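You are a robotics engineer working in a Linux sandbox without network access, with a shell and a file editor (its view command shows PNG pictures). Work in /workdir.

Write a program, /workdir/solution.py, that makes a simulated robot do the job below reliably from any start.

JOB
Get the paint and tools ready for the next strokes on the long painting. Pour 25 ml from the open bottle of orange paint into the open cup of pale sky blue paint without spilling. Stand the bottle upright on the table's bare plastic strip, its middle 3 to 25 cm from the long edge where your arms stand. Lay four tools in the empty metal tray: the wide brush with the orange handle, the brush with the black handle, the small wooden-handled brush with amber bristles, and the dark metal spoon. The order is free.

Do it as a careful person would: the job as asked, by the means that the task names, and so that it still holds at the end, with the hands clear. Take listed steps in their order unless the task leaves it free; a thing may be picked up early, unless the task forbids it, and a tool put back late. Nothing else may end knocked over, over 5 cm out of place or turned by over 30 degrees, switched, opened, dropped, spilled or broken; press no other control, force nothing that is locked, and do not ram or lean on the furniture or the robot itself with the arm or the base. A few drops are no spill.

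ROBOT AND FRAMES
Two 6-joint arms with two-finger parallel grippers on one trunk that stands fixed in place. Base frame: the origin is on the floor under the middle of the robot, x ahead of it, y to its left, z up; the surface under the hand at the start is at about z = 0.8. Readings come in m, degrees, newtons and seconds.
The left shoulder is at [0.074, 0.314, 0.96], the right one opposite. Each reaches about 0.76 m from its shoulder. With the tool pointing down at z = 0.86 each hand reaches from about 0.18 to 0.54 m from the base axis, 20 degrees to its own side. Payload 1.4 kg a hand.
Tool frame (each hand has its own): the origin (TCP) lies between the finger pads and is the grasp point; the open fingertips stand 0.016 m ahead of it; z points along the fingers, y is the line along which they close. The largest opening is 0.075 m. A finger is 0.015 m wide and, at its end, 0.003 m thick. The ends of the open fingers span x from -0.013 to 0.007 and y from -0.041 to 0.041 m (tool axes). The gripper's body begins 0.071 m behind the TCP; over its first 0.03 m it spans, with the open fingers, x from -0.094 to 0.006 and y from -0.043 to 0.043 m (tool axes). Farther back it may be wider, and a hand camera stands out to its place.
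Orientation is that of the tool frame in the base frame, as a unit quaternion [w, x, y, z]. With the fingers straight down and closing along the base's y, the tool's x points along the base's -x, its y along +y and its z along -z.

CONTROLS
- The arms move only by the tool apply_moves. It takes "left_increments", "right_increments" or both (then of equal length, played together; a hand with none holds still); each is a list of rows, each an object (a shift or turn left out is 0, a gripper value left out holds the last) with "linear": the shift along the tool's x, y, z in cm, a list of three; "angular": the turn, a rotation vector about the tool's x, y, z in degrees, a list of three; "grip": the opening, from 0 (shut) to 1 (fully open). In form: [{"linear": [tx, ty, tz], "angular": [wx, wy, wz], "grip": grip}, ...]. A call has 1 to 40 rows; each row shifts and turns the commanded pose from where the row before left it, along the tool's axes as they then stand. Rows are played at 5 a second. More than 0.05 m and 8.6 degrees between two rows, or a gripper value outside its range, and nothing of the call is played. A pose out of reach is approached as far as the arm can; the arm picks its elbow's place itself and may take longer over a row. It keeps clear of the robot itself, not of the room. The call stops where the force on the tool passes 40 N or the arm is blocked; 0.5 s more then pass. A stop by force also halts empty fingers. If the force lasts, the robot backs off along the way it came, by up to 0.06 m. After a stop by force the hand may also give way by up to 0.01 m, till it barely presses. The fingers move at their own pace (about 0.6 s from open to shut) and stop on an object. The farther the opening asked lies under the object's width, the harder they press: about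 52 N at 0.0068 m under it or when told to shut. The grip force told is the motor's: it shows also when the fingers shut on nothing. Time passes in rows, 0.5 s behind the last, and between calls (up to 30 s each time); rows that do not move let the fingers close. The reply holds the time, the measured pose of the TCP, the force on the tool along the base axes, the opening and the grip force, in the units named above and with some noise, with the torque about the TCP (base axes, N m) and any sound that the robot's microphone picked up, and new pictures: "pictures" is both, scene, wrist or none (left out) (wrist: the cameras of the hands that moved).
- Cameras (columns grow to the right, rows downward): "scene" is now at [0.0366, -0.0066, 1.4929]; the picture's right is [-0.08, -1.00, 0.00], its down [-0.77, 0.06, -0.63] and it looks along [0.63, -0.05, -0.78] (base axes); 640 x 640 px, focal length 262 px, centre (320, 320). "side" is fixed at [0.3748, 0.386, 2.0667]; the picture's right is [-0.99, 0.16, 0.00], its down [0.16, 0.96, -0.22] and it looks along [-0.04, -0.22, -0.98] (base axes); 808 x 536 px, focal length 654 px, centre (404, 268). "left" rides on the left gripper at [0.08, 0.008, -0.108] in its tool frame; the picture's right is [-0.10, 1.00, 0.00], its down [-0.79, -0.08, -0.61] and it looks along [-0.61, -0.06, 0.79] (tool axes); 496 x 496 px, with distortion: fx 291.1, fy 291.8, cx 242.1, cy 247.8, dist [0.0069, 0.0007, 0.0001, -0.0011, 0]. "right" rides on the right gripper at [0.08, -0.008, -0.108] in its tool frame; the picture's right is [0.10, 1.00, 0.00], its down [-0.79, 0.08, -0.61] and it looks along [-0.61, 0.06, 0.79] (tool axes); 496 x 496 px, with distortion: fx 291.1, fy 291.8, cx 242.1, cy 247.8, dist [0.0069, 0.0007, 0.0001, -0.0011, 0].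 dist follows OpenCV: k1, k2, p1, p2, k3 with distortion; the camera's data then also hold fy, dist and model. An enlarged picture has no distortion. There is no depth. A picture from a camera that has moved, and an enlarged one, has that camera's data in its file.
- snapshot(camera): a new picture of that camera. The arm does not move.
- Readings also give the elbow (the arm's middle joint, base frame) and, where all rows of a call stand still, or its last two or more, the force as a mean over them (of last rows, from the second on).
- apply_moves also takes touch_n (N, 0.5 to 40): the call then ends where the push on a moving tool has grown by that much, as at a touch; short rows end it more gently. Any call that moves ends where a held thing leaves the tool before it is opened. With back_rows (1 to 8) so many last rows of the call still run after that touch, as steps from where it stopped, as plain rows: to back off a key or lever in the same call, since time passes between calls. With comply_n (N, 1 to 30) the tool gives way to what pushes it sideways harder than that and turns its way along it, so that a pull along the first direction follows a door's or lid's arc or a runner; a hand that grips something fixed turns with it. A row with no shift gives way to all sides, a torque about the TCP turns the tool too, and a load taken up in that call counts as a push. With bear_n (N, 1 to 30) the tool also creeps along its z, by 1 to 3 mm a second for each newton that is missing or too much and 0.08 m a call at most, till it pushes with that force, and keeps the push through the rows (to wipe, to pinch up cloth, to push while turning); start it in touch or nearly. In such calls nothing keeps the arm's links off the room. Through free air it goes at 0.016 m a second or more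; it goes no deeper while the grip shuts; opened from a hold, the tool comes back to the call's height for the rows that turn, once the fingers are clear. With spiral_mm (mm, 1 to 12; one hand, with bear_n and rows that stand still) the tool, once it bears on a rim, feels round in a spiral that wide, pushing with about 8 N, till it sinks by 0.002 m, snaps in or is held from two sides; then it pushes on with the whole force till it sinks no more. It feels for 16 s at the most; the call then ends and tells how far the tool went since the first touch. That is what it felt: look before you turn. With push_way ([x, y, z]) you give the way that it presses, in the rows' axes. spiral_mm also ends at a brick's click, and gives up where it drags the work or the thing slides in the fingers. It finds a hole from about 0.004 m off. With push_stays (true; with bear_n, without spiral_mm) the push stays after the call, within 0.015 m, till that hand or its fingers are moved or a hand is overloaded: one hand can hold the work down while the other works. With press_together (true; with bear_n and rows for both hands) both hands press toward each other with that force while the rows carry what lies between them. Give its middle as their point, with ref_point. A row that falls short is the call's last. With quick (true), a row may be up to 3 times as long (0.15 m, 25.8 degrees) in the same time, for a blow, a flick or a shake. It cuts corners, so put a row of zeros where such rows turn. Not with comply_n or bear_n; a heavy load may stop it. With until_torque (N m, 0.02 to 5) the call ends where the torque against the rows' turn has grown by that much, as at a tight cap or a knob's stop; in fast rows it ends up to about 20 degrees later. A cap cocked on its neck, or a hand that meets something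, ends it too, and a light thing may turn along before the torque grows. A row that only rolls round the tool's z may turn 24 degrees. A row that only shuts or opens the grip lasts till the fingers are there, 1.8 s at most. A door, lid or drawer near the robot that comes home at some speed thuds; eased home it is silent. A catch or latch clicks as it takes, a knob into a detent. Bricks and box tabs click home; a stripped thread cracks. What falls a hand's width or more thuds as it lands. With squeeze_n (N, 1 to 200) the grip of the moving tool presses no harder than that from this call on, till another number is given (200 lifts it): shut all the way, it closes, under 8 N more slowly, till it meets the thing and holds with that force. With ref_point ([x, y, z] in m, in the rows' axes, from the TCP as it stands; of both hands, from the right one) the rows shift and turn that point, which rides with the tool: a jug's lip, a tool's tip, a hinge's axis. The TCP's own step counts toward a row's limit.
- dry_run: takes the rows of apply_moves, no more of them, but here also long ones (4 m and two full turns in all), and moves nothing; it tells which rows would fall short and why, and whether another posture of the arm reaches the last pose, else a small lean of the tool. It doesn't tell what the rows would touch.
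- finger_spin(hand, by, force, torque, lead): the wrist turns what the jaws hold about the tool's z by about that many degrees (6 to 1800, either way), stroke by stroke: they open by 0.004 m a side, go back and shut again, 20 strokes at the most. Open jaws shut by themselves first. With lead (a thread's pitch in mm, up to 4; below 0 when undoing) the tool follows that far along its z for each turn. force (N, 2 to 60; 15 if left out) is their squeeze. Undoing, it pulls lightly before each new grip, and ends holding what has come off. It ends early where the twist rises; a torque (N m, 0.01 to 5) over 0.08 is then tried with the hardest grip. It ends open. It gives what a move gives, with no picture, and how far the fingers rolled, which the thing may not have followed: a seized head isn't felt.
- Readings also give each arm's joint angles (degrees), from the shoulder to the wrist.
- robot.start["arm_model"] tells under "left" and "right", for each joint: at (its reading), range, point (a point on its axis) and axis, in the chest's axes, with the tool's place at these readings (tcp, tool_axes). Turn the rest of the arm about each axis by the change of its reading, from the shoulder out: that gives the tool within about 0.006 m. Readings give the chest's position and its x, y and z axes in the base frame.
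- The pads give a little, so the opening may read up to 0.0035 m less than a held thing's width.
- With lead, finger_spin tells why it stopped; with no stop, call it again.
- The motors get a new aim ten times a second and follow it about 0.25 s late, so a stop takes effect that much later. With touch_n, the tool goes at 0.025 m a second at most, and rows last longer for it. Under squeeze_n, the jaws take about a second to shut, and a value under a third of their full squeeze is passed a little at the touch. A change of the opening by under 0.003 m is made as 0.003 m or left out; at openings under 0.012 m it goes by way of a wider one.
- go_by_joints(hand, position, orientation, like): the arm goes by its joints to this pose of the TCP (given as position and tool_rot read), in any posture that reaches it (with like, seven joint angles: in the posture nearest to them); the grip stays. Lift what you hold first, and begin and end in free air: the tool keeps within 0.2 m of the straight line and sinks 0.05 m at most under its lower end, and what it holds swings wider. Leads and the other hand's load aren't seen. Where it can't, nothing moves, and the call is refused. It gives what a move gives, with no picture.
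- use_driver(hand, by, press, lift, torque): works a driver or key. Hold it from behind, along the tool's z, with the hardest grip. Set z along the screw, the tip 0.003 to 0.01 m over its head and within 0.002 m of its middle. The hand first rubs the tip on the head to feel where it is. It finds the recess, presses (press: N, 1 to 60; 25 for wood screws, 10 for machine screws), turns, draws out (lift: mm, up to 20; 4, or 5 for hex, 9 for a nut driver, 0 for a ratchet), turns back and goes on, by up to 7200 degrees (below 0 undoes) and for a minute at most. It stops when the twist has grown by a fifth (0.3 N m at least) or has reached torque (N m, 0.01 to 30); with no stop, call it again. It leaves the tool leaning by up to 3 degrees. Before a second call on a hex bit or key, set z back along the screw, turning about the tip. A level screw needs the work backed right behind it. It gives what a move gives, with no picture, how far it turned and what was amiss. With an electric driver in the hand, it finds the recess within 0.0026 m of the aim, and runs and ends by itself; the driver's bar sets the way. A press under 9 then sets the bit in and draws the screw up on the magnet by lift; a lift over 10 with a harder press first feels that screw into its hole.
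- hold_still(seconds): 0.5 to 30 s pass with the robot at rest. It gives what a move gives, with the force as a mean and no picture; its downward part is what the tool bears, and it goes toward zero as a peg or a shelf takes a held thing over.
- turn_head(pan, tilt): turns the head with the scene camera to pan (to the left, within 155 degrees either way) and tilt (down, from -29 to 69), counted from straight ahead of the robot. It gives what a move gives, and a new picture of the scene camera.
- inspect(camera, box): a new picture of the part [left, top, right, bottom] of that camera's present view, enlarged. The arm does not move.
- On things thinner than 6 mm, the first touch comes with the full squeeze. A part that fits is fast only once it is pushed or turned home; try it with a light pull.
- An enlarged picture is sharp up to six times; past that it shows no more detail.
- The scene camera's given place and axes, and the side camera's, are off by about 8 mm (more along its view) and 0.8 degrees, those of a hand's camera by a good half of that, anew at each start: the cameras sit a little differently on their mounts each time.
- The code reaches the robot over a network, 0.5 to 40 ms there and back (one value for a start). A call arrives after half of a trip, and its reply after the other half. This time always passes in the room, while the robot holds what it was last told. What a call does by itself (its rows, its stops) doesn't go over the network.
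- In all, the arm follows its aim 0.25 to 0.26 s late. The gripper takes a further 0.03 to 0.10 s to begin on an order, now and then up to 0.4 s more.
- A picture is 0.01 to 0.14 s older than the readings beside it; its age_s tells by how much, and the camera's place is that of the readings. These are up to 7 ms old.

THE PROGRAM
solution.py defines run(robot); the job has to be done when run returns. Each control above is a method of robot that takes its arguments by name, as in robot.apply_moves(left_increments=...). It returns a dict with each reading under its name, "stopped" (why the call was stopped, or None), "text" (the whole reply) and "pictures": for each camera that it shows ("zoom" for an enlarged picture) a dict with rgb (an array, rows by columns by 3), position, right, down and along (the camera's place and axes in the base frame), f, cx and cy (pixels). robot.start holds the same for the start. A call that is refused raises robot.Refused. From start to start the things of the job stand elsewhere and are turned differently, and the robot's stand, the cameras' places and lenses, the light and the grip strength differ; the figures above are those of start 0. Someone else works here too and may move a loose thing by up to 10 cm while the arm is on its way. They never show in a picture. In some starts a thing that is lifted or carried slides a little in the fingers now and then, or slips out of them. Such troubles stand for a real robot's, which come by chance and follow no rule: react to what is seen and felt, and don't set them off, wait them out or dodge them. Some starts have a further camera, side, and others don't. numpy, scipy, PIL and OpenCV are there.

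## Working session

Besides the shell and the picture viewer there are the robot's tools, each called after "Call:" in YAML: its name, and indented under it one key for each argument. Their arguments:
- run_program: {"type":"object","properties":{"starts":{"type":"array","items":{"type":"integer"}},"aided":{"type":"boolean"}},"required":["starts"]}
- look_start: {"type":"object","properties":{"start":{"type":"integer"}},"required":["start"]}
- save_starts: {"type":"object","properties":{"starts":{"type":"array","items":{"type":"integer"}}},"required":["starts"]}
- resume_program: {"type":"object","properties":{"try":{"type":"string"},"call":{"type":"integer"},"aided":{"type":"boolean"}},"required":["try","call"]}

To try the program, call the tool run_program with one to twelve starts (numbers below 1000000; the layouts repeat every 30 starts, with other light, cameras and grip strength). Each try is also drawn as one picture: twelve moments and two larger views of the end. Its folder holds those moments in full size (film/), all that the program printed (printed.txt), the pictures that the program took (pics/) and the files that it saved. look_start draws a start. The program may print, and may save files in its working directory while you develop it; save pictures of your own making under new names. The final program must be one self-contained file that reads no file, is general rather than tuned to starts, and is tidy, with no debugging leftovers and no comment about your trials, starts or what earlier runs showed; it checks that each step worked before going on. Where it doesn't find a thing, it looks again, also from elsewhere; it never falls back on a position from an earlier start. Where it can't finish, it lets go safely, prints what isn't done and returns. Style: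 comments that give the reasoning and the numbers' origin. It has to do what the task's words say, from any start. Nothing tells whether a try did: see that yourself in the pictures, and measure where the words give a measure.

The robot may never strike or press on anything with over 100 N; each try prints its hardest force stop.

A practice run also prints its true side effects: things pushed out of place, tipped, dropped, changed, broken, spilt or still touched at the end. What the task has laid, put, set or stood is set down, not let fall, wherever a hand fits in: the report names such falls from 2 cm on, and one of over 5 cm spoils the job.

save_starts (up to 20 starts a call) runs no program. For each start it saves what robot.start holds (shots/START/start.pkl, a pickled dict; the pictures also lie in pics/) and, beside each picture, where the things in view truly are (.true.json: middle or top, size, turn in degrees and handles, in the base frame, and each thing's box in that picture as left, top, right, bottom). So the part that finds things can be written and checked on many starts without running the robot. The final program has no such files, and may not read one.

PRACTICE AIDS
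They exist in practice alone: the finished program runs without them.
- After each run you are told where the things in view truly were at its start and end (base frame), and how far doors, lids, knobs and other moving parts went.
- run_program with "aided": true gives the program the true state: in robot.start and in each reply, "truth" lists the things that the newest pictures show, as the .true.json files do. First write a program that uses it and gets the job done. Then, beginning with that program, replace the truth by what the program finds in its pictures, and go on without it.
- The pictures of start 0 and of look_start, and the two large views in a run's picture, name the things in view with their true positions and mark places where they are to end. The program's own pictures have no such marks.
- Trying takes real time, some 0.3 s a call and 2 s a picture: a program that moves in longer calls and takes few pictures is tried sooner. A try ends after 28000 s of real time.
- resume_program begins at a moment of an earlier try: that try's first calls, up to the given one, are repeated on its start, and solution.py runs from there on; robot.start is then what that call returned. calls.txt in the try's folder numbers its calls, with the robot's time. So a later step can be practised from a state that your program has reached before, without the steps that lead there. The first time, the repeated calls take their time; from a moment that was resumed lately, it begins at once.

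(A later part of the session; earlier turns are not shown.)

```bash
cd /workdir; cat src/dd_gauge.py src/e_plan.py
```

```text
# ---------------------------------------------------------------- how much has been poured
def cup_radius(height):
    """Of the paint in the cup, measured in side views against the cup's height: 25 ml raise it by 6.5 mm."""
    return 0.027 + 0.122 * height


class Gauge:
    """The paint's level in the cup, as the right hand's camera sees it from the side.

    That camera points some degrees off, so its turn and range are first fitted to the paint's body.
    """
    HEIGHTS = np.arange(0.045, 0.09, 0.0001)

    def __init__(self, robot, cup):
        self.robot, self.whole = robot, View(robot.snapshot(camera="right")["pictures"]["right"])
        self.foot = at(cup, TABLE) - self.whole.eye
        self.frame = rot(UP, bearing(self.foot)).T
        line = (self.foot + 0.03 * UP) / np.linalg.norm(self.foot + 0.03 * UP)
        self.axes = np.array([line, self.frame[1], np.cross(line, self.frame[1])])
        self.fit = np.zeros(4)                # roll, tilt and pan in degrees, and metres farther
        self.before, self.base, self.level = None, 0.0, 0.0

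    def points(self, fit, angle, height, out=0.0):
        """On the paint's wall, or so far outside it; angle 0 is its far side."""
        r = cup_radius(height) + out
        local = np.stack(np.broadcast_arrays(r * np.cos(np.radians(angle)), r * np.sin(np.radians(angle)), height), -1)
        ray = (local @ self.frame + self.foot).reshape(-1, 3) + fit[..., None, 3:] * self.axes[0]
        turn = turned(fit[..., :3] * (0, 1, 1) @ self.axes) @ turned(fit[..., :1] * self.axes[0])
        return (self.whole.eye + ray @ np.swapaxes(turn, -1, -2)).reshape(*fit.shape[:-1], *local.shape)

    def zoom(self, low, high):
        """A new picture of the cup between these heights."""
        points = self.points(self.fit, np.arange(0, 360, 45)[:, None], np.array([low, high]), 0.012)
        return View(self.robot.inspect(camera="right", box=self.whole.box(points.reshape(-1, 3)))["pictures"]["zoom"])

    def outline(self, view, fit, gap):
        """The tones just inside and just outside of the flanks and, in the last 12 places, the foot."""
        side, arc = np.linspace(0.005, 0.054, 24), np.linspace(130, 230, 12)
        angle, height = np.concatenate([side * 0 + 95, side * 0 - 95, arc]), np.concatenate([side, side, arc * 0])
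        return [view.read(self.points(fit, angle, height - g * (height == 0), g * (height > 0)))[0] for g in (-gap, gap)]

    def search(self):
        """Finds a patch of the cup's shape and of one bluish colour; returns how sure that is (to about 1)."""
        turns = np.arange(-13, 13.1, 0.4)
        fits = grid([-3, 3], turns, turns, [0]).reshape(-1, 4)
        inner, outer = self.outline(self.whole, fits, 0.004)
        core = self.whole.read(self.points(fits, np.tile([145, 180, 215], 4), np.repeat([0.008, 0.02, 0.032, 0.044], 3)))[0]
        colour = core.mean(1, keepdims=True)
        inside, outside, middle = (np.tanh(np.linalg.norm((x - colour) * (2, 7, 7), axis=-1)).mean(1)
                                   for x in (inner, outer, core))
        scores = (2 * outside - inside - middle) * np.clip((outer[:, -12:] - colour).mean(1) @ (0, 1, 1) / 0.4, 0, 1)
        self.fit = fits[scores.argmax()]
        return float(scores.max())

    def refine(self, view):
        def edges(fit, gap):
            inner, outer = self.outline(view, fit, gap)
            return np.tanh(np.linalg.norm((outer - inner) * (3, 5, 5), axis=-1)).mean(-1) - (fit[..., 3] / 0.15)**2

        scan = np.linspace(-1, 1, 15)
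        for gap, spans in ((0.001, (8, 0.6, 0.7, 0.03)), (0.0005, (2, 0.2, 0.2, 0.015))):
            for moved in ((1, 0, 1, 1), (0, 1, 0, 0)):
                fits = self.fit + grid(*[scan * span if m else [0] for m, span in zip(moved, spans)]).reshape(-1, 4)
                self.fit = fits[edges(fits, gap).argmax()]
        self.fit, _ = climb(lambda fit: edges(fit, 0.0004), self.fit, np.array([0.3, 0.03, 0.03, 0.002]))

    def wall(self):
        """The tones along the cup's far wall in a new picture, in rows by HEIGHTS."""
        return self.zoom(0.04, 0.11).read(self.points(self.fit, np.linspace(-55, 55, 80), self.HEIGHTS[:, None]))[0]

    def find_level(self, wall, counts, least):
        """Sets the level to the best edge among the places that count, if at least so much of it shows."""
        step = np.roll(wall, 4, 0) - np.roll(wall, -4, 0)
        step = step[..., 0] + 0.5 * np.linalg.norm(step[..., 1:], axis=-1)      # paint is brighter, or of another hue
        shown = (np.tanh(step / 0.12) * counts).mean(1)
        row = 8 + shown[8:-8].argmax()
        if shown[row] > least:
            self.level = np.median(self.HEIGHTS[row - 8 + step[row - 8:row + 9].argmax(0)])
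        return shown[row] > least

    def zero(self, calm):
        """Takes the level before the pour; False if the cup or its level doesn't show."""
        if self.search() < 0.4:
            return False
        self.refine(self.zoom(-0.006, 0.1))
        self.before = self.wall()
        found = self.find_level(self.before, (self.HEIGHTS < 0.069)[:, None], 0.6)      # the cup's own ridge is at 71 mm
        self.base = self.level + 0.0007 * calm                # once it ripples, the same paint shows that much higher
        return found

    def poured(self):
        """Millilitres since zero(), or None if the level doesn't show.  Edges in the unchanged background don't count."""
        wall, heights = self.wall(), self.HEIGHTS[:, None]
        change = wall - self.before
        change -= np.median(change[self.HEIGHTS > 0.08].reshape(-1, 3), axis=0)        # the exposure varies
        covered = np.roll(np.tanh(np.linalg.norm(change, axis=-1) / 0.08), 4, 0)
        near = (heights > max(self.level - 0.002, self.base - 0.0015)) & (heights < self.level + 0.004)
        if not self.find_level(wall, near * np.where(heights < self.base, 1, covered), 0.3):
            return None
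        return 1e6 * math.pi * cup_radius((self.base + self.level) / 2)**2 * (self.level - self.base)


# ---------------------------------------------------------------- keeping clear of things
# A finger's sections, measured in pictures of the hand: (z, least x, thickness) in the tool frame.
FINGER = [(0.016, -0.010, 0.003), (0.0, -0.022, 0.008), (-0.020, -0.040, 0.014),
          (-0.040, -0.056, 0.022), (-0.055, -0.080, 0.033), (-0.062, -0.097, 0.037)]


def finger_points(opening, side):
    return np.array([(x, side * (opening / 2 + y), z) for z, least, thick in FINGER
                     for x in np.linspace(least, 0.007, 4) for y in (0, thick)])


def hand_points(opening):
    """Points on the fingers, the body, the motor and the camera, in the tool frame."""
    body = grid(np.linspace(-0.094, 0.006, 4), np.linspace(-1, 1, 5) * (opening / 2 + 0.037), [-0.071, -0.1])
    motor = [np.array([-0.044, 0, z]) + 0.035 * heading(a) for z in (-0.13, -0.17, -0.21) for a in range(0, 360, 45)]
    camera = grid([0.04, 0.075, 0.106], [-0.025, 0.025], [-0.095, -0.13])
    return np.vstack([finger_points(opening, 1), finger_points(opening, -1), body.reshape(-1, 3), motor, camera.reshape(-1, 3)])


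def gaps(points, posts):
    """Distance from the points to each post.  A post is an upright cylinder: (x, y, radius, top)."""
    aside = np.hypot(points[:, None, 0] - posts[:, 0], points[:, None, 1] - posts[:, 1]) - posts[:, 2]
    above = points[:, None, 2] - posts[:, 3]
    return np.where((aside > 0) & (above > 0), np.hypot(aside, above), np.maximum(aside, above)).min(0)


def tool_posts(tool, pose):
    centres = placed(np.outer(tool.beads[:, 0], [1, 0, 0]), pose)
    return np.column_stack([centres[:, :2], tool.beads[:, 1], centres[:, 2] + tool.height])


def tray_posts(pose):
    rim = grid(np.linspace(-1, 1, 21), np.linspace(-1, 1, 15), [0]).reshape(-1, 3)
    rim = placed(rim[np.abs(rim).max(1) == 1] * [*(TRAY_RIM - 0.008), 0], pose)
    return np.column_stack([rim[:, :2], np.tile([0.008, TABLE + TRAY_HEIGHT], (len(rim), 1))])


def joint_path(corners_q, side, step, turn):
    """Poses along straight joint moves, at most step metres and turn degrees apart."""
    poses = []
    for q0, q1 in zip(corners_q, corners_q[1:]):
        probe = [pose_for(q0 + (q1 - q0) * t, side) for t in np.linspace(0, 1, 5)]
        need = max(max(np.linalg.norm(b[0] - a[0]) / step, np.linalg.norm(turn_of(b[1] @ a[1].T)) / turn)
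                   for a, b in zip(probe, probe[1:]))
        n = math.ceil(4 * need - 1e-6)
        poses += [pose_for(q0 + (q1 - q0) * k / n, side) for k in range(1, n + 1)]
    return poses


def nearest_joints(p, R, side):
    """Joints for (p, R); where it is out of reach, for a pose a little nearer or leaning more."""
    inward = heading(bearing(arm_base(side) - p))
    q = next(q for q in (joints_for(p + back * inward, R, side) for back in np.arange(0, 0.4, 0.004)) if q is not None)
    return np.clip(q, LOW + 3, HIGH - 3)


def route(start, end, side, points, posts, step, turn):
    """The lowest way from start to end that keeps the points (tool frame) clear of the posts and the table.

    Returns its poses and the metres of clearance that it lacks.
    """
    def clearances(pose):
        world = points @ pose[1].T + pose[0]
        return np.append(gaps(world, posts), world[:, 2].min() - TABLE)

    # 3 cm covers the errors of the head camera and the arm; next to the ends, no nearer than they are.
    wanted = np.minimum(0.03, np.minimum(clearances(start), clearances(end)) - 0.003)
    options = []
    for height in (0.0, 0.89, 0.93, 0.97, 1.01, 1.06, 1.11):
        for back in (0.0, 0.07, 0.14):
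            ends = [nearest_joints(*pose, side) for pose in (start, end)]
            over = []
            for p, R in (start, end):
                out = at(p - arm_base(side), 0)
                inward = out * min(back, max(0, np.linalg.norm(out) - 0.24)) / np.linalg.norm(out)
                over.append(nearest_joints(at(p, max(p[2], height)) - inward, R, side))
            poses = joint_path([ends[0], *over, ends[1]], side, step, turn)[:-1] + [end]
            lack = max(0.0, max((wanted - clearances(pose)).max() for pose in poses))
            if lack == 0:
                return poses, lack
            options.append((poses, lack))
    return min(options, key=lambda option: option[1])


# ---------------------------------------------------------------- how to take a tool and where to lay it
# side: which hand; along: where on the tool; flip: the hand's yaw against the tool's; lean and roll:
# the hand's tilt along and about the tool's axis.
Hold = namedtuple("Hold", "side along flip lean roll")
ToolPlan = namedtuple("ToolPlan", "merit clearance hold")


def opening_for(tool, hold):
    return min(OPEN, tool.width(hold.along) + 0.028)      # 14 mm a side: twice the error left after two looks


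def grasp_pose(pose, hold):
    """The fingertips on the table, either side of the tool at pose."""
    R, roll = tool_axes(pose[2] + hold.flip, hold.lean), rot(heading(pose[2]), hold.roll)
    back = 0.007 * math.sin(math.radians(max(hold.lean, 0))) * UP - 0.016 * R[:, 2] * [0.5, 0.5, 1]
    return placed([(hold.along, 0, 0.004)], pose)[0] + roll @ (back - 0.004 * UP), roll @ R


def slots(tool, tray, neighbours):
    """Places on the tray's floor as (merit, (x, y, yaw)): its own lane, with even gaps to what lies there."""
    # The spoon's lane is on the side of the left arm, the only one that reaches the spoon.
    yaw = tray[2] + (0 if heading(tray[2] + 90) @ (arm_base(1) - at(tray, 0)) > 0 else 180)
    spare = TRAY_FLOOR[0] - tool.along[-1] - 0.016
    options = []
    for turn in (0, 180):
        for along in np.unique(np.linspace(-1, 1, 5) * max(spare, 0)):
            for across in np.arange(-0.076, 0.077, 0.004):
                slot = np.array([*placed([(along, across, 0)], (*tray[:2], yaw))[0, :2], yaw + turn])
                gap = TRAY_FLOOR[1] - abs(across) - tool.half.max()
                if len(neighbours):
                    own = tool_posts(tool, slot)
                    between = np.linalg.norm(own[:, None, :2] - neighbours[:, :2], axis=-1) - own[:, 2:3] - neighbours[:, 2]
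                    gap = min(gap, between.min())
                if TRAY_FLOOR[1] - abs(across) > tool.half.max():
                    options.append((300 * min(gap, 0.008) + 60 * min(gap, 0.016) - 90 * abs(across - tool.lane), slot))
    return sorted(options, key=lambda option: -option[0])


def comfort(p, R, side, rise):
    """Degrees left to the joints' stops at this pose, and a little above it; the elbow's count half."""
    least = 99.0
    for q in (joints_for(p, R, side), joints_for(p + rise * UP, R, side)):
        if q is None:
            return -99.0
        least = min(least, (q - LOW).min(), (HIGH - q).min(), q[2] / 2)
    return least


def plan_laying(hold, places):
    """The best (merit, slot, hold) to lay a held tool with, or None; rolling it about its axis buys reach."""
    best = None
    for worth, slot in places:
        if best is not None and worth + 0.15 * 18 < best[0]:
            break
        for more in (0, -10, 10, -20, 20):
            rolled = hold._replace(roll=hold.roll + more)
            ease = comfort(*grasp_pose(slot, rolled), hold.side, 0.05)
            merit = worth + 0.15 * min(ease, 18) - 0.05 * abs(more) - 0.02 * abs(rolled.roll)
            if ease >= 6 and abs(rolled.roll) <= 20 and (best is None or merit > best[0]):
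                best = (merit, slot, rolled)
    return best


def plan_tool(tool, pose, places, posts):
    """The best ToolPlan, or None if no hand can both take the tool and lay it in one of the places."""
    grasps = []
    # At 40 degrees of lean the hand's camera would touch the tools.
    for hold in map(Hold._make, itertools.product((1, -1), tool.holds, (0, 180), range(-10, 31, 10), (0, -12, 12))):
        p, R = grasp_pose(pose, hold)
        ease = comfort(p, R, hold.side, 0.05)
        if ease >= 6:
            points = hand_points(opening_for(tool, hold)) @ R.T + p
            clear = min(gaps(points + rise * UP, posts).min() for rise in (0, 0.04, 0.08))
            merit = 400 * min(clear, 0.008) + 100 * min(clear, 0.02) + 0.15 * min(ease, 18)
            merit -= 0.03 * abs(hold.lean - 12) + 0.1 * abs(hold.roll) + 2.5 * (hold.along != tool.holds[0])
            grasps.append(ToolPlan(merit, clear, hold))
    best = None
    for grasp in sorted(grasps, reverse=True):
        if best is not None and grasp.merit + places[0][0] + 0.15 * 18 < best.merit:
            break
        laying = plan_laying(grasp.hold, places)
        if laying is not None and (best is None or grasp.merit + laying[0] > best.merit):
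            best = grasp._replace(merit=grasp.merit + laying[0])
    return best


# ---------------------------------------------------------------- how to take, tip and stand the bottle
HOLD = 0.085                              # up the bottle: lower, the hand's camera would meet the table
BACKS = (0.10, 0.045, 0.0)                # how far short of the hold the hand stops to look
RIGHT_EYE = np.array([0.08, -0.008, -0.108])      # the right hand's camera in its tool frame (task text)
NECK = 0.018                              # radius of the bottle's mouth


def holding_pose(foot, yaw, lean, back=0.0):
    """The fingers round the upright bottle; or so far back, with its foot in the camera's view."""
    depth = np.interp(lean, (55, 69), (-0.002, 0.002))      # deeper, the hand's body would meet the neck
    return foot + (HOLD + 0.15 * back) * UP + (depth - back) * heading(yaw), tool_axes(yaw, lean - 80 * back)


def bottle_points(lean):
    """Points on the held bottle, in the tool frame."""
    p, R = holding_pose(np.zeros(3), 0, lean)
    rings = [(0, 0.03), (0.045, 0.03), (0.09, 0.03), (0.135, 0.03), (BOTTLE.height, NECK)]
    return (np.array([z * UP + r * heading(a) for z, r in rings for a in range(0, 360, 45)]) - p) @ R


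def plan_hold(xy, posts, leans=(69, 62, 55)):
    """The best way for the left hand to the bottle at xy: (merit, clearance, yaw, lean).

    Over 69 degrees of lean the camera meets the table, under 55 the hand meets the bottle's neck.
    """
    points, options = hand_points(OPEN), []
    for swing in range(-60, 61, 10):
        yaw = bearing(at(xy, 0) - arm_base(1)) + swing
        for lean in leans:
            poses = [holding_pose(at(xy, TABLE), yaw, lean, back) for back in BACKS]
            ease = min(comfort(p, R, 1, 0.04) for p, R in poses)
            if ease > 1:
                clear = min(gaps(points @ R.T + p, posts).min() for p, R in poses)
                merit = 400 * min(clear, 0.012) + 80 * min(clear, 0.035) + 0.4 * min(ease, 8) - 0.02 * abs(swing)
                options.append((merit + 0.1 * lean, clear, yaw, lean))
    return max(options, default=None)


def plan_stand(edge, bare, posts, lean):
    """Where to stand the bottle, as (xy, yaw): on bare strip, well inside the 3 to 25 cm that are asked for."""
    options = []
    for xy in grid(edge + np.arange(0.08, 0.191, 0.0183), np.arange(-0.08, 0.47, 0.025)).reshape(-1, 2):
        room = gaps(at(xy, TABLE)[None], posts).min() - BOTTLE.radius
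        plan = plan_hold(xy, posts, [lean]) if room > 0.02 else None
        if plan is not None:
            merit = plan[0] + 100 * min(room, 0.05) - 25 * abs(xy[0] - edge - 0.14) + 15 * bare(xy)
            options.append((merit, xy, plan[2]))
    return max(options, key=lambda option: option[0])[1:] if options else None


def lip_place(cup, way, tilt):
    """Where the lip is to be, with the bottle's body 22 mm clear of the rim.

    Slow paint creeps some 20 mm back under the neck before it falls, so the lip goes a little past the middle.
    """
    over = np.interp(tilt, (40, 60, 70, 80), (0.12, 0.072, 0.057, 0.046))
    return at(cup, TABLE + CUP.height + over) + 0.005 * heading(way)


def pouring_pose(cup, lean, way, twist, tilt):
    """The hand with the bottle tipped toward the heading way; twist: the hand's yaw against that heading."""
    p, R = holding_pose(-BOTTLE.height * UP - NECK * heading(way), way + twist, lean)
    tip = rot(heading(way + 90), tilt)
    return lip_place(cup, way, tilt) + tip @ p, tip @ R


def plan_pour(cup, lean, posts):
    """The best (way, twist).  Tipped across the head camera's view, the bottle's foot and the cup's foot show."""
    points, options = np.vstack([hand_points(0.06), bottle_points(lean)]), []
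    across = bearing(cup) - 110
    for way in across + np.arange(-40, 41, 10):
        for twist in range(0, 46, 5):
            poses = [pouring_pose(cup, lean, way, twist, tilt) for tilt in (40, 55, 70, 88)]
            ease = min(comfort(p, R, 1, 0.02) for p, R in poses)
            if ease > 4:
                clear = min(gaps(points @ R.T + p, posts).min() for p, R in poses)
                merit = 300 * min(clear, 0.02) + 0.2 * min(ease, 20) - 0.04 * abs(way - across) - 0.04 * abs(twist - 20)
                options.append((merit, way, twist))
    return max(options)[1:] if options else None


def watching_poses(cup, posts):
    """Poses of the right hand, best first, from which its camera sees the paint beyond the fingertips.

    The camera looks down by 5 degrees: the paint's far edge then stands clear, and its height hardly
    depends on the camera's.
    """
    options = []
    for swing, far in itertools.product((0, -12, 12, -24, 24), (0.36, 0.32, 0.40, 0.28)):
        yaw = bearing(at(cup, 0) - arm_base(-1)) + swing
        R = tool_axes(yaw, 61)
        p = at(cup, TABLE + 0.068) - far * rot(heading(yaw + 90), 5) @ heading(yaw) - R @ RIGHT_EYE
        ease = comfort(p, R, -1, 0.04)
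        if ease > 3 and gaps(hand_points(OPEN) @ R.T + p, posts).min() > 0.02:
            options.append((0.3 * min(ease, 10) - 30 * abs(far - 0.35) - 0.08 * abs(swing), swing, (p, R)))
    options.sort(key=lambda option: -option[0])
    return [next(pose for _, other, pose in options if other == swing)
            for swing in dict.fromkeys(option[1] for option in options)]
```

```bash
cd /workdir; cat src/f_bench.py src/g_tools.py
```

```text
# ---------------------------------------------------------------- what is where, and the arms' ways over it
HEAD_POSES = ((5, 58), (25, 50), (-15, 65))      # pan and tilt; the first has the whole strip in view
ROUND = {"bottle": BOTTLE, "cup": CUP}


def usual_tone(table):
    """That of the bare strip, which covers this band of x wherever the robot stands."""
    return np.median(table[(XS > 0.33) & (XS < 0.48)].reshape(-1, 3), axis=0)


class Bench:
    def __init__(self, robot):
        self.robot = robot
        self.hands = {1: Hand(robot, "left"), -1: Hand(robot, "right")}
        self.place = {}                       # name: (x, y) or (x, y, yaw), where it was last seen or put
        self.unseen = []                      # what the last survey didn't find
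        self.whole = self.view = self.table = self.strip = self.edge = None

    def turn_head(self, pan, tilt):
        self.whole = View(self.robot.turn_head(pan=pan, tilt=tilt)["pictures"]["scene"])

    def zoom(self, points):
        """The part of the head camera's view that holds these points."""
        return View(self.robot.inspect(camera="scene", box=self.whole.box(points))["pictures"]["zoom"])

    def head_view(self):
        return Mosaic([self.zoom(corners((XS[0], y0, TABLE), (0.66, y1, TABLE)))
                       for y0, y1 in ((-0.2, 0.22), (0.19, 0.62), (-0.6, -0.17))])

    def hand_view(self, hand):
        """A hand's picture without its own fingers and body; the clearest sight of the fingers sets the camera's place."""
        view = View(self.robot.snapshot(camera=hand.name)["pictures"][hand.name])
        hand.mount = max(hand.mount, fit_mount(view, hand), key=lambda fit: fit[1])
        view.eye += hand.R @ hand.mount[0]
        for part in (finger_points(hand.width, 1), finger_points(hand.width, -1),
                     corners((-0.09, -0.07, -0.058), (0.006, 0.07, -0.075))):
            view.hide(part @ hand.R.T + hand.p)
        return view

    def other_views(self):
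        """With the head turned other ways, then from each hand at two places over the table."""
        for pan, tilt in HEAD_POSES[1:]:
            self.turn_head(pan, tilt)
            view = self.head_view()
            self.turn_head(*HEAD_POSES[0])
            yield view
        for hand, y in itertools.product(self.hands.values(), (0.14, 0.4)):
            p = np.array([self.edge + 0.08, y * hand.side, 1.02])
            self.travel(hand, p, tool_axes(0, 15), opening=OPEN)
            view = self.hand_view(hand)
            self.park(hand)
            yield view

    def locate(self, view, names):
        """Looks for the named things in one view; returns those that it doesn't find.

        The things themselves score about 0.8 or more, look-alikes up to 0.69.  Less will do where a
        thing was last known to be, since neighbours in the tray spoil its outline.
        """
        table, unseen = from_above(view, TABLE + 0.008), []
        for name in names:
            last = self.place.get(name)
            if name in TOOLS:
                fits = find_tool(view, table, TOOLS[name], last)
            else:
                fits = find_tray(view, last) if name == "tray" else ROUND[name].find(view, usual_tone(table))
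            scores = [score + 0.15 * (last is not None and math.dist(pose[:2], last[:2]) < 0.03) for pose, score in fits]
            if max(scores) > 0.72:
                self.place[name] = fits[np.argmax(scores)][0]
            else:
                unseen.append(name)
        return unseen

    def survey(self, names):
        """Finds the table's edge and the named things, with both arms parked."""
        view = self.view = self.head_view()
        self.table = from_above(view, TABLE + 0.008)
        self.strip, self.edge = usual_tone(self.table), find_edge(self.table)
        self.unseen = self.locate(view, names)
        others = self.posts(but=["cap"])
        for xy in find_cap(view, self.strip):
            if gaps(at(xy, TABLE)[None], others).min() > 0.035 and not self.in_tray(xy):
                self.place["cap"] = xy
                break
        if self.unseen:
            for view in self.other_views():
                self.unseen = self.locate(view, self.unseen)
                if not self.unseen:
                    break

    def bare(self, xy):
        """How much of the table within 5 cm of xy looks like the strip (0 to 1)."""
        patch = self.table[np.abs(XS - xy[0]) < 0.05][:, np.abs(YS - xy[1]) < 0.05].reshape(-1, 3)
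        even = np.abs(patch[:, 0] - np.median(patch[:, 0])) < 0.12
        return float((even & (np.linalg.norm((patch - self.strip)[:, 1:], axis=1) < 0.15)).mean())

    def in_tray(self, points, inset=0.0):
        if "tray" not in self.place:
            return False
        tray = self.place["tray"]
        local = (np.atleast_2d(points)[:, :2] - tray[:2]) @ rot(UP, tray[2])[:2, :2]
        return bool((np.abs(local) < TRAY_RIM - inset).all())

    def posts(self, but=()):
        """All that stands or lies on the table, as posts; first the painting and the paints behind the strip."""
        posts = [[[0.95, y, 0.27, 0.92] for y in np.arange(-0.3, 0.5, 0.1)]]
        sizes = {"bottle": (BOTTLE.radius, BOTTLE.height), "cup": (CUP.radius, CUP.height), "cap": (0.021, 0.057)}
        for name, pose in self.place.items():
            if name in but:
                continue
            if name in sizes:
                posts.append([[*pose, sizes[name][0], TABLE + sizes[name][1]]])
            else:
                posts.append(tray_posts(pose) if name == "tray" else tool_posts(TOOLS[name], pose))
        return np.vstack(posts)

    def travel(self, hand, p, R, load=None, **options):
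        """To a pose by the lowest clear way; load: points of a held thing in the tool frame."""
        points, pace = hand_points(max(hand.width, options.get("opening", 0))), (0.035, 6.5)
        if load is not None:
            points, pace = np.vstack([points, load]), (0.02, 4.0)
        poses, lack = route(hand.goal, (p, R), hand.side, points, self.posts(), *pace)
        if lack > 0.012:
            raise Setback(f"no clear way for the {hand.name} hand")
        hand.play(poses, **options)

    def park(self, hand):
        """Beside the table, out of the head camera's way; higher than the bottle."""
        yaw = 70 * hand.side
        p, R = at(arm_base(hand.side) + 0.24 * heading(yaw), 1.0), tool_axes(yaw, 15)
        for _ in range(3):
            if math.dist(hand.goal[0], p) < 0.005:
                return
            try:
                hand.back_out()
                self.travel(hand, p, R)
            except Setback as setback:
                print(setback)
                hand.way_out = at(hand.p, max(hand.p[2], 1.0)), None


# ---------------------------------------------------------------- laying a tool
def is_laid(bench, name):
    """Both its ends lie inside the tray's rim."""
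    ends = np.outer(TOOLS[name].along[[0, -1]], [1, 0, 0])
    return name in bench.place and bench.in_tray(placed(ends, bench.place[name]), 0.006)


def places_for(bench, name):
    lying = [tool_posts(TOOLS[other], bench.place[other]) for other in TOOLS if other != name and other in bench.place]
    lying = [post for posts in lying for post in posts if bench.in_tray(post)]
    return slots(TOOLS[name], bench.place["tray"], np.array(lying))


class ToolStep:
    """Takes one tool and lays it in the tray."""

    def __init__(self, bench, name, hold):
        self.bench, self.name, self.hold = bench, name, hold
        self.tool, self.hand, self.origin = TOOLS[name], bench.hands[hold.side], bench.place[name]
        self.least = 0.3 * min(self.tool.width(hold.along), self.tool.height)      # shut farther, the fingers are empty
        self.offset = np.zeros(3)             # the arm's readings less the head camera's places
        self.load = None                      # points of the held tool in the tool frame

    def run(self):
        self.take()
        try:
            self.put(*self.carry())
        except Setback:
            if self.holding():                # better back on the table than left in the hand
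                self.hand.back_out()
                self.hover(self.origin, self.hold)
                self.put(self.origin, self.hold)
            raise

    def holding(self):
        return self.load is not None and self.hand.width > self.least

    def take(self):
        hand, tool, hold, pose = self.hand, self.tool, self.hold, self.origin
        # The first look allows for the head camera's error, the second for what the way down adds.
        high = hold._replace(lean=max(hold.lean, 18))
        for rise, reach, way in ((0.085, 0.06, high), (0.035, 0.02, hold)):
            p, R = grasp_pose(pose, way)
            if way is high:
                self.bench.travel(hand, p + rise * UP, R, opening=OPEN)
            else:
                hand.way_out = hand.goal
                hand.move(p + rise * UP, R, opening=opening_for(tool, hold))
            hand.settle(0.004)
            pose, score = spot_tool(self.bench.hand_view(hand), tool, pose, reach, hold.along)
            # Farther off than the cameras err, it has been moved, and may now lie close to something else.
            if score < 0.62 or math.dist(pose[:2], self.origin[:2]) > 0.05:
                raise Setback(f"the {self.name} isn't where it was")
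        p, R = grasp_pose(pose, hold)
        hand.move(p + 0.035 * UP, R)
        hand.settle()
        hand.way_out = p + 0.06 * UP, R
        hand.touch_down(p[2])
        hand.grip(0, squeeze_n=200)
        if not self.least < hand.width < tool.width(hold.along) + 0.014:
            hand.grip(opening_for(tool, hold))
            raise Setback(f"the fingers didn't close on the {self.name}")
        outline = [(a, b * half, up) for a, half in tool.beads for b in (-1, 1) for up in (0, tool.height)]
        self.offset, self.load = at(pose - self.origin, 0), (placed(outline, pose) - p) @ R
        del self.bench.place[self.name]
        hand.back_out()

    def hover(self, pose, hold):
        p, R = grasp_pose(pose, hold)
        self.bench.travel(self.hand, p + self.offset + 0.05 * UP, R, self.load)
        self.hand.settle()

    def carry(self):
        """Over its place in the tray, once the tray is seen to be there still; returns that place and the hold."""
        bench = self.bench
        for _ in range(3):
            laying = plan_laying(self.hold, places_for(bench, self.name))
            if laying is None:
                break
            self.hover(*laying[1:])
            tray = bench.place["tray"]
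            if tray_stays(bench.view, bench.zoom(corners((*(tray[:2] - 0.2), TABLE), (*(tray[:2] + 0.2), TABLE))), tray):
                return laying[1:]
            self.hover(self.origin, self.hold)
            bench.view = bench.head_view()
            if "tray" in bench.locate(bench.view, ["tray", *(name for name in TOOLS if name in bench.place)]):
                break
        raise Setback("the tray has moved")

    def put(self, pose, hold):
        hand = self.hand
        if not self.holding():
            raise Setback(f"the {self.name} has slipped out")
        hand.way_out = hand.goal
        hand.move(hand.goal[0] - 0.01 * UP)
        hand.touch_down(grasp_pose(pose, hold)[0][2])
        hand.grip(hand.width + 0.016)         # no wider, for the neighbours' sake
        self.load, self.bench.place[self.name] = None, pose
        hand.back_out()
```

```bash
cd /workdir; cat src/h_bottle.py src/i_run.py; cat dev/log.py dev/e_full.py
```

```text
# ---------------------------------------------------------------- pouring, and standing the bottle
AMOUNT, CLOSE_ENOUGH = 25.0, 2.0          # ml; the gauge itself is good to about 2 ml
STILL_DRY = 54                            # degrees of tilt at which no paint leaves the bottle, full to its shoulder
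STEEPEST = 95                             # level, plus the error of the arm's readings


def bottle_stands(bench):
    """Upright and 3 to 25 cm from the edge, with 2 cm to spare for the camera's error."""
    return "bottle" in bench.place and "bottle" not in bench.unseen and 0.05 < bench.place["bottle"][0] - bench.edge < 0.23


class BottleStep:
    """Takes the bottle, pours what is still to be poured, and stands it on the strip."""

    def __init__(self, bench):
        self.bench, self.hand, self.watcher = bench, bench.hands[1], bench.hands[-1]
        self.poured, self.stood = 0.0, False
        self.lean = self.way = self.twist = self.load = None
        self.offset = self.aim = np.zeros(3)  # the arm's readings less the head camera's places: at the table, over the cup

    def enough(self):
        return self.poured > AMOUNT - 2 * CLOSE_ENOUGH

    def holding(self):
        return self.load is not None and self.hand.width > 0.025      # the neck, the slimmest part, is 35 mm

    def run(self):
        self.take()
        try:
            if not self.enough() and "cup" not in self.bench.unseen:
                self.pour()
        finally:
            self.bench.park(self.watcher)
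            self.stand()

    def take(self):
        bench, hand, origin = self.bench, self.hand, self.bench.place["bottle"]
        plan = plan_hold(origin, bench.posts(but=["bottle"]))
        if plan is None or plan[1] < 0:
            raise Setback("no way to the bottle")
        yaw, self.lean = plan[2:]
        foot, axis = at(origin, TABLE), UP

        def facing(back):                     # the readings' upright is some degrees off the bottle's
            p, R = holding_pose(np.zeros(3), yaw, self.lean, back)
            upright = turned(np.degrees(np.cross(UP, axis)))
            return foot + upright @ p, upright @ R

        bench.travel(hand, *facing(BACKS[0]), opening=OPEN)
        # The fingers have 7 mm to spare a side, so the hand looks three times on its way in.
        for back, spans in zip(BACKS, ([0.05, 0.05, 0.03], [0.012, 0.012, 0.008], [0.016, 0.008, 0.001])):
            if back < BACKS[0]:
                hand.move(*facing(back), step=0.01)
            hand.settle()
            foot, axis, score = BOTTLE.spot(bench.hand_view(hand), foot, axis, np.diag(spans) @ rot(UP, yaw).T)
            if score < 0.65 or math.dist(foot[:2], origin) > 0.06:
                raise Setback("the bottle isn't where it was")
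            hand.way_out = facing(BACKS[0])
            hand.move(*facing(back), step=0.01)
            hand.settle()
        hand.grip(0, squeeze_n=40)            # ten times its weight, and it keeps its shape
        if not 0.055 < hand.width < 0.064:    # across its middle it reads 57 to 59 mm
            hand.grip(OPEN)
            raise Setback("the fingers didn't close on the bottle")
        self.offset, self.load = foot - at(origin, TABLE), bottle_points(self.lean)
        self.stood, hand.way_out = False, (hand.goal[0] + 0.04 * UP, None)
        del bench.place["bottle"]
        hand.back_out()

    def tipped(self, tilt):
        p, R = pouring_pose(self.bench.place["cup"], self.lean, self.way, self.twist, tilt)
        return p + self.aim, R

    def line_up(self, tilt):
        """Tips the bottle so far and corrects its place by the head camera; False if the cup isn't there any more.

        Bottle and cup are in one picture, so the camera's own error drops out.
        """
        bench, hand, cup = self.bench, self.hand, self.bench.place["cup"]
        hand.move(*self.tipped(tilt), step=0.008, turn=3)
        hand.settle()
        p, R = holding_pose(np.zeros(3), 0, self.lean)
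        foot, axis = hand.p - hand.R @ R.T @ p - self.aim, hand.R @ R.T @ UP
        view = bench.zoom(np.vstack([at(cup, TABLE) + corners((-0.06, -0.06, 0), (0.06, 0.06, 0.1)),
                                     foot + corners([-0.08] * 3, [0.08] * 3)]))
        seen, score = CUP.fit(view, cup, bench.strip)
        if score < 0.5 or math.dist(seen, cup) > 0.008:
            return False
        line = (foot - view.eye) / np.linalg.norm(foot - view.eye)
        across = heading(bearing(line) + 90)
        seen, seen_axis, score = BOTTLE.spot(view, foot, axis, [0.035 * across, 0.035 * np.cross(line, across), 0.0015 * line])
        if score < 0.45:
            raise Setback("the held bottle doesn't show")
        # The fitted lean is rough, so only half of it is carried on to the lip.
        self.aim = self.aim - (seen - foot) - 0.5 * BOTTLE.height * (seen_axis - axis)
        return True

    def watch(self):
        """The right hand's camera on the cup: a Gauge that is set to zero, or None."""
        bench, robot, cup = self.bench, self.bench.robot, self.bench.place["cup"]
        for pose in watching_poses(cup, bench.posts())[:3]:
            bench.travel(self.watcher, *pose, opening=OPEN)
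            self.watcher.settle(0.004)
            robot.hold_still(seconds=1)
            gauge = Gauge(robot, cup)
            if gauge.zero(calm=self.poured == 0):
                return gauge
        return None

    def pour(self):
        bench, hand = self.bench, self.hand
        for _ in range(3):
            plan = plan_pour(bench.place["cup"], self.lean, bench.posts())
            if plan is None:
                break
            (self.way, self.twist), self.aim = plan, self.offset
            bench.travel(hand, *self.tipped(40), self.load)
            gauge = self.watch() if self.line_up(40) else None
            if gauge is not None and self.line_up(STILL_DRY - 2):
                try:
                    return self.measure_out(gauge)
                finally:
                    hand.move(*self.tipped(40), step=0.012, turn=8)
            # Upright, aside and higher than the cup, wherever that is now, and look for it again.
            hand.move(*self.tipped(40), step=0.012)
            bench.park(self.watcher)
            bench.travel(hand, *holding_pose(np.array([bench.edge + 0.12, 0.45, 0.95]), 28, self.lean), self.load)
            if bench.locate(bench.head_view(), ["cup"]):
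                break
        raise Setback("the cup isn't to be reached or read")

    def measure_out(self, gauge):
        """Lets the paint run and reads it again at rest; tops it up if it is short."""
        before, tilt = self.poured, STILL_DRY
        self.hand.move(*self.tipped(tilt), step=0.008, turn=3)
        self.hand.settle()
        for _ in range(3):
            tilt = self.let_run(gauge, before, tilt)
            self.hand.move(*self.tipped(tilt - 15), turn=8)
            self.bench.robot.hold_still(seconds=1.5)
            readings = [ml for ml in (gauge.poured() for _ in range(3)) if ml is not None]
            self.poured = before + float(np.median(readings)) if readings else self.poured
            if self.poured > AMOUNT - CLOSE_ENOUGH:
                return
            tilt -= 2

    def let_run(self, gauge, before, tilt):
        """Tips in small steps, a picture to each, until the amount is about to be reached; returns the last tilt.

        The bottle's fill sets where the paint starts.  From there each degree gives about 9 ml, and
        1 ml a second more.
        """
        history, doubts, steepest = [], 0, STEEPEST
        while tilt < steepest and doubts < 3:
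            self.hand.move(*self.tipped(tilt), turn=3)
            ml = gauge.poured()
            if ml is None:
                tilt, doubts = tilt - 3, doubts + 1
                continue
            self.poured, doubts = before + max(ml, 0), 0
            history = history[-3:] + [(self.hand.time, self.poured)]
            flow = max(0, np.polyfit(*np.transpose(history), 1)[0]) if len(history) > 2 else 0
            left = AMOUNT - self.poured
            if left < 1.6 * flow + 0.3:       # what runs on until the next picture and while it tips back
                return tilt
            if ml < 1.5:
                tilt += 1.5 if tilt < 66 else 0.6
            else:
                steepest = min(steepest, tilt + 12)
                tilt += float(np.clip(0.1 + 0.4 * (min(1.8, 0.4 + left / 6) - flow), -0.5, 0.5))
        raise Setback("the level in the cup doesn't rise as it should")

    def stand(self):
        bench, hand = self.bench, self.hand
        posts = bench.posts()
        for _ in range(3):
            plan = plan_stand(bench.edge, bench.bare, posts, self.lean) if self.holding() else None
            if plan is None:
                break
            spot, yaw = plan
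            foot = at(spot, TABLE) + self.offset
            p, R = holding_pose(foot, yaw, self.lean)
            try:
                hand.back_out()
                bench.travel(hand, p + 0.04 * UP, R, self.load)
                hand.settle()
                hand.way_out = hand.goal
                hand.touch_down(p[2])
            except Setback as setback:
                print(setback)
                posts = np.vstack([posts, [*spot, 0.0, TABLE + 0.001]])      # try elsewhere
                continue
            hand.way_out = holding_pose(foot, yaw, self.lean, BACKS[0])
            hand.grip(OPEN)
            self.load, self.stood, bench.place["bottle"] = None, True, spot
            return hand.back_out()
        raise Setback("the bottle couldn't be stood" if self.holding() else "the bottle has slipped out")


# ---------------------------------------------------------------- the job
TRIES = 5                                 # for each tool and for the bottle


def undone(bench, bottle):
    names = [name for name in TOOLS if not is_laid(bench, name)]
    return names + ["bottle"] * (not (bottle.enough() and bottle.stood and bottle_stands(bench)))


def next_step(bench, bottle, tries):
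    """(name, step), both None if nothing more can be done.  Tools come first, the roomiest one first: each makes room for the rest."""
    names = [name for name in undone(bench, bottle) if name not in bench.unseen and tries[name] < TRIES]
    plans = {name: plan_tool(TOOLS[name], bench.place[name], places_for(bench, name), bench.posts(but=[name]))
             for name in names if name in TOOLS and "tray" not in bench.unseen}
    plans = {name: plan for name, plan in plans.items() if plan is not None and plan.clearance > -0.003}
    name = max(plans, key=lambda name: (-tries[name], min(plans[name].clearance, 0.012)), default=None)
    if "bottle" in names and (name is None or plans[name].clearance < 0.008 and tries["bottle"] == 0):
        return "bottle", bottle
    return name, None if name is None else ToolStep(bench, name, plans[name].hold)


def run(robot):
    bench = Bench(robot)
    bottle, tries = BottleStep(bench), Counter()
    bench.turn_head(*HEAD_POSES[0])
    for hand in bench.hands.values():
        bench.hand_view(hand)                 # over the bright strip, its fingers show best
        hand.way_out = at(hand.p, 1.0), tool_axes(bearing(-hand.R[:, 0]), 15)      # nothing is known yet: over the tallest thing
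    while True:
        for hand in bench.hands.values():
            bench.park(hand)
        try:
            # The pour changes the colour by which the cup is known.
            bench.survey(["tray", "bottle", *TOOLS] + ["cup"] * (not bottle.enough()))
        except Setback as setback:
            print(setback)
        name, step = next_step(bench, bottle, tries)
        if step is None:
            break
        tries[name] += 1
        try:
            step.run()
        except (Setback, robot.Refused) as setback:
            print(setback)
        if step.holding():
            print(f"The {name} stays in the hand: it couldn't be set down.")
            break
    print(f"Poured {bottle.poured:.1f} ml.")
    for name in undone(bench, bottle):
        if name in TOOLS:
            print(f"Not done: the {name} isn't in the tray.")
        else:
            print("Not done: the bottle isn't seen standing on the strip." if bottle.enough() else "Not done: the pour.")

# ---- development only
import json as _json, time as _time
class Logged:
    def __init__(s,robot):
        s._r=robot; s.start=robot.start; s.Refused=robot.Refused; s.n=0; s.tag=''; s.f=open('log.jsonl','w'); s.last=robot.start; s._w('start',{},robot.start)
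    def _w(s,m,k,r):
        d={'n':s.n,'m':m,'tag':s.tag,'k':{a:b for a,b in k.items() if 'incre' not in a},'pics':list(r.get('pictures',{}))}
        d.update({a:b for a,b in r.items() if a not in ('pictures','text','arm_model')})
        s.f.write(_json.dumps(d,default=lambda o:o.tolist())+'\n'); s.f.flush()
    def __getattr__(s,m):
        def call(**k):
            r=getattr(s._r,m)(**k); s.n+=1; s._w(m,k,r); s.last={**s.last,**r}; return r
        return call
    def truth(s,name):
        return next((t for t in s.last.get('truth',[]) if name in t['name']),None)
import sys as _sys
_F=None; _R=None
_K={'wide brush':'wide orange','black brush':'black mop','small brush':'small amber','spoon':'old spoon','bottle':'squeeze bottle','cup':'blue paint cup','tray':'drip tray','cap':'nozzle cap'}
def _f(x):
    if isinstance(x,(float,np.floating)): return '%.3f'%x
    if isinstance(x,np.ndarray): return np.array2string(x,precision=3,suppress_small=True) if x.size<8 else '..'
    if isinstance(x,(tuple,list)): return '('+' '.join(_f(y) for y in x)+')'
    return str(x)
def P(*a): print('%6.1f'%_R.last['time'],'#%d'%_R.n,*map(_f,a),file=_F,flush=True)
def _t(name):
    t=_R.truth(_K[name]); return '' if not t else 'TRUE %s y%s t%s'%(t['centre'],t['yaw'],t.get('tilt'))
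def _wrap(owner,name,after=None,tag=None):
    g=globals(); f=g[name] if owner is None else getattr(owner,name)
    def w(*a,**k):
        old=_R.tag
        if tag: _R.tag=tag if isinstance(tag,str) else tag(*a)
        try: r=f(*a,**k)
        except Setback as e: P('  !!',name,e); raise
        finally: _R.tag=old
        if after: after(r,*a)
        return r
    if owner is None: g[name]=w
    else: setattr(owner,name,w)
def _by(): return _sys._getframe(3).f_code.co_name
_S={}
_wrap(None,'find_tool',lambda r,v,t,tool,last:_S.__setitem__([n for n in TOOLS if TOOLS[n] is tool][0][:2],'%.2f'%max(s for p,s in r)))
_wrap(None,'find_tray',lambda r,*a:_S.__setitem__('tray','%.2f'%max(s for p,s in r)))
_wrap(Round,'find',lambda r,s,*a:_S.__setitem__('bo' if s is BOTTLE else 'cup','%.2f'%max(s for p,s in r)))
def _loc(r,b,*a): P('locate',' '.join(k+v[1:] for k,v in _S.items()),'unseen',r,'cap',b.place.get('cap')); _S.clear()
_wrap(Bench,'locate',_loc)
_wrap(Bench,'survey',None,'survey')
_wrap(None,'next_step',lambda r,b,*a:P('NEXT',r[0],getattr(r[1],'hold',''),b.place.get(r[0]),_t(r[0]) if r[0] else ''))
_wrap(None,'spot_tool',lambda r,*a:_by()=='take' and P('  spot',r))
_wrap(None,'tray_stays',lambda r,*a:r or P('  tray_stays',r))
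_wrap(Round,'spot',lambda r,s,v,f,*a:P('  bottle',(r[0]-f)*1000,r[2],_t('bottle')))
_wrap(Round,'fit',lambda r,s,v,f,*a:_by()=='line_up' and P('  cup',(r[0]-f)*1000,r[1],_t('cup')))
_wrap(ToolStep,'take',lambda r,s:P('  taken',s.hand.width,s.offset*1000,_t(s.name)),lambda s:'take '+s.name)
_wrap(ToolStep,'carry',lambda r,s:P('  over',r[0],r[1].roll,s.hand.width,_t(s.name)),lambda s:'carry '+s.name)
_wrap(ToolStep,'put',lambda r,s,*a:P('  put',_t(s.name)))
def _bz(tag):
    h=_B.hand; old=_R.tag; _R.tag=tag; v=View(_R.snapshot(camera='left')['pictures']['left']); xy=_B.bench.place['bottle']
    _R.inspect(camera='left',box=v.box(at(xy,TABLE)+corners((-0.04,-0.04,-0.03),(0.04,0.04,0.19)))); _R.tag=old
_hv=Bench.hand_view
def _hv2(s,h):
    if _R.tag=='take bottle' and not hasattr(_B,'seen'): _B.seen=1; _bz('b0')
    return _hv(s,h)
Bench.hand_view=_hv2
_wrap(BottleStep,'__init__',lambda r,s,*a:globals().__setitem__('_B',s))
_wrap(BottleStep,'take',lambda r,s:P('  taken',s.hand.width,s.lean,s.offset*1000),'take bottle')
_wrap(BottleStep,'line_up',lambda r,s,t:P('  line_up',t,r,s.aim*1000),lambda s,t:'align %d %.1f %d %d'%(t,s.way,s.twist,s.lean))
_wrap(BottleStep,'watch',None,'obs')
_wrap(Gauge,'search',lambda r,g:P('  search',r))
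_wrap(Gauge,'zero',lambda r,g:P('  zero',r,g.fit,g.level*1000))
_M=[]
_wrap(BottleStep,'tipped',lambda r,s,t:setattr(s,'_t',t))
_wrap(Gauge,'poured',lambda r,g:_M.append('%.1f:%s'%(_B._t,'X' if r is None else '%.1f'%r)))
def _mo(r,s,*a): P('  pour',' '.join(_M)); _M.clear()
_wrap(BottleStep,'let_run',_mo,'pour')
_wrap(BottleStep,'measure_out',_mo,'after')
_wrap(None,'plan_stand',lambda r,e,b,*a:P('  stand',e,r,r and b(r[0])))
def _st(r,s): _R.hold_still(seconds=30); _bz('b1'); P('  stood',_t('bottle'))
_wrap(BottleStep,'stand',_st,'stand')
_run=run
def run(robot):
    global _F,_R; _F=open('notes.txt','w'); _R=Logged(robot); _run(_R); P('END',' '.join(_M))
```

```bash
cd /workdir; ./build e_full; ls runs | tail -5
```

```text
022_start24
022_start8
023_start11
023_start19
023_start24
```

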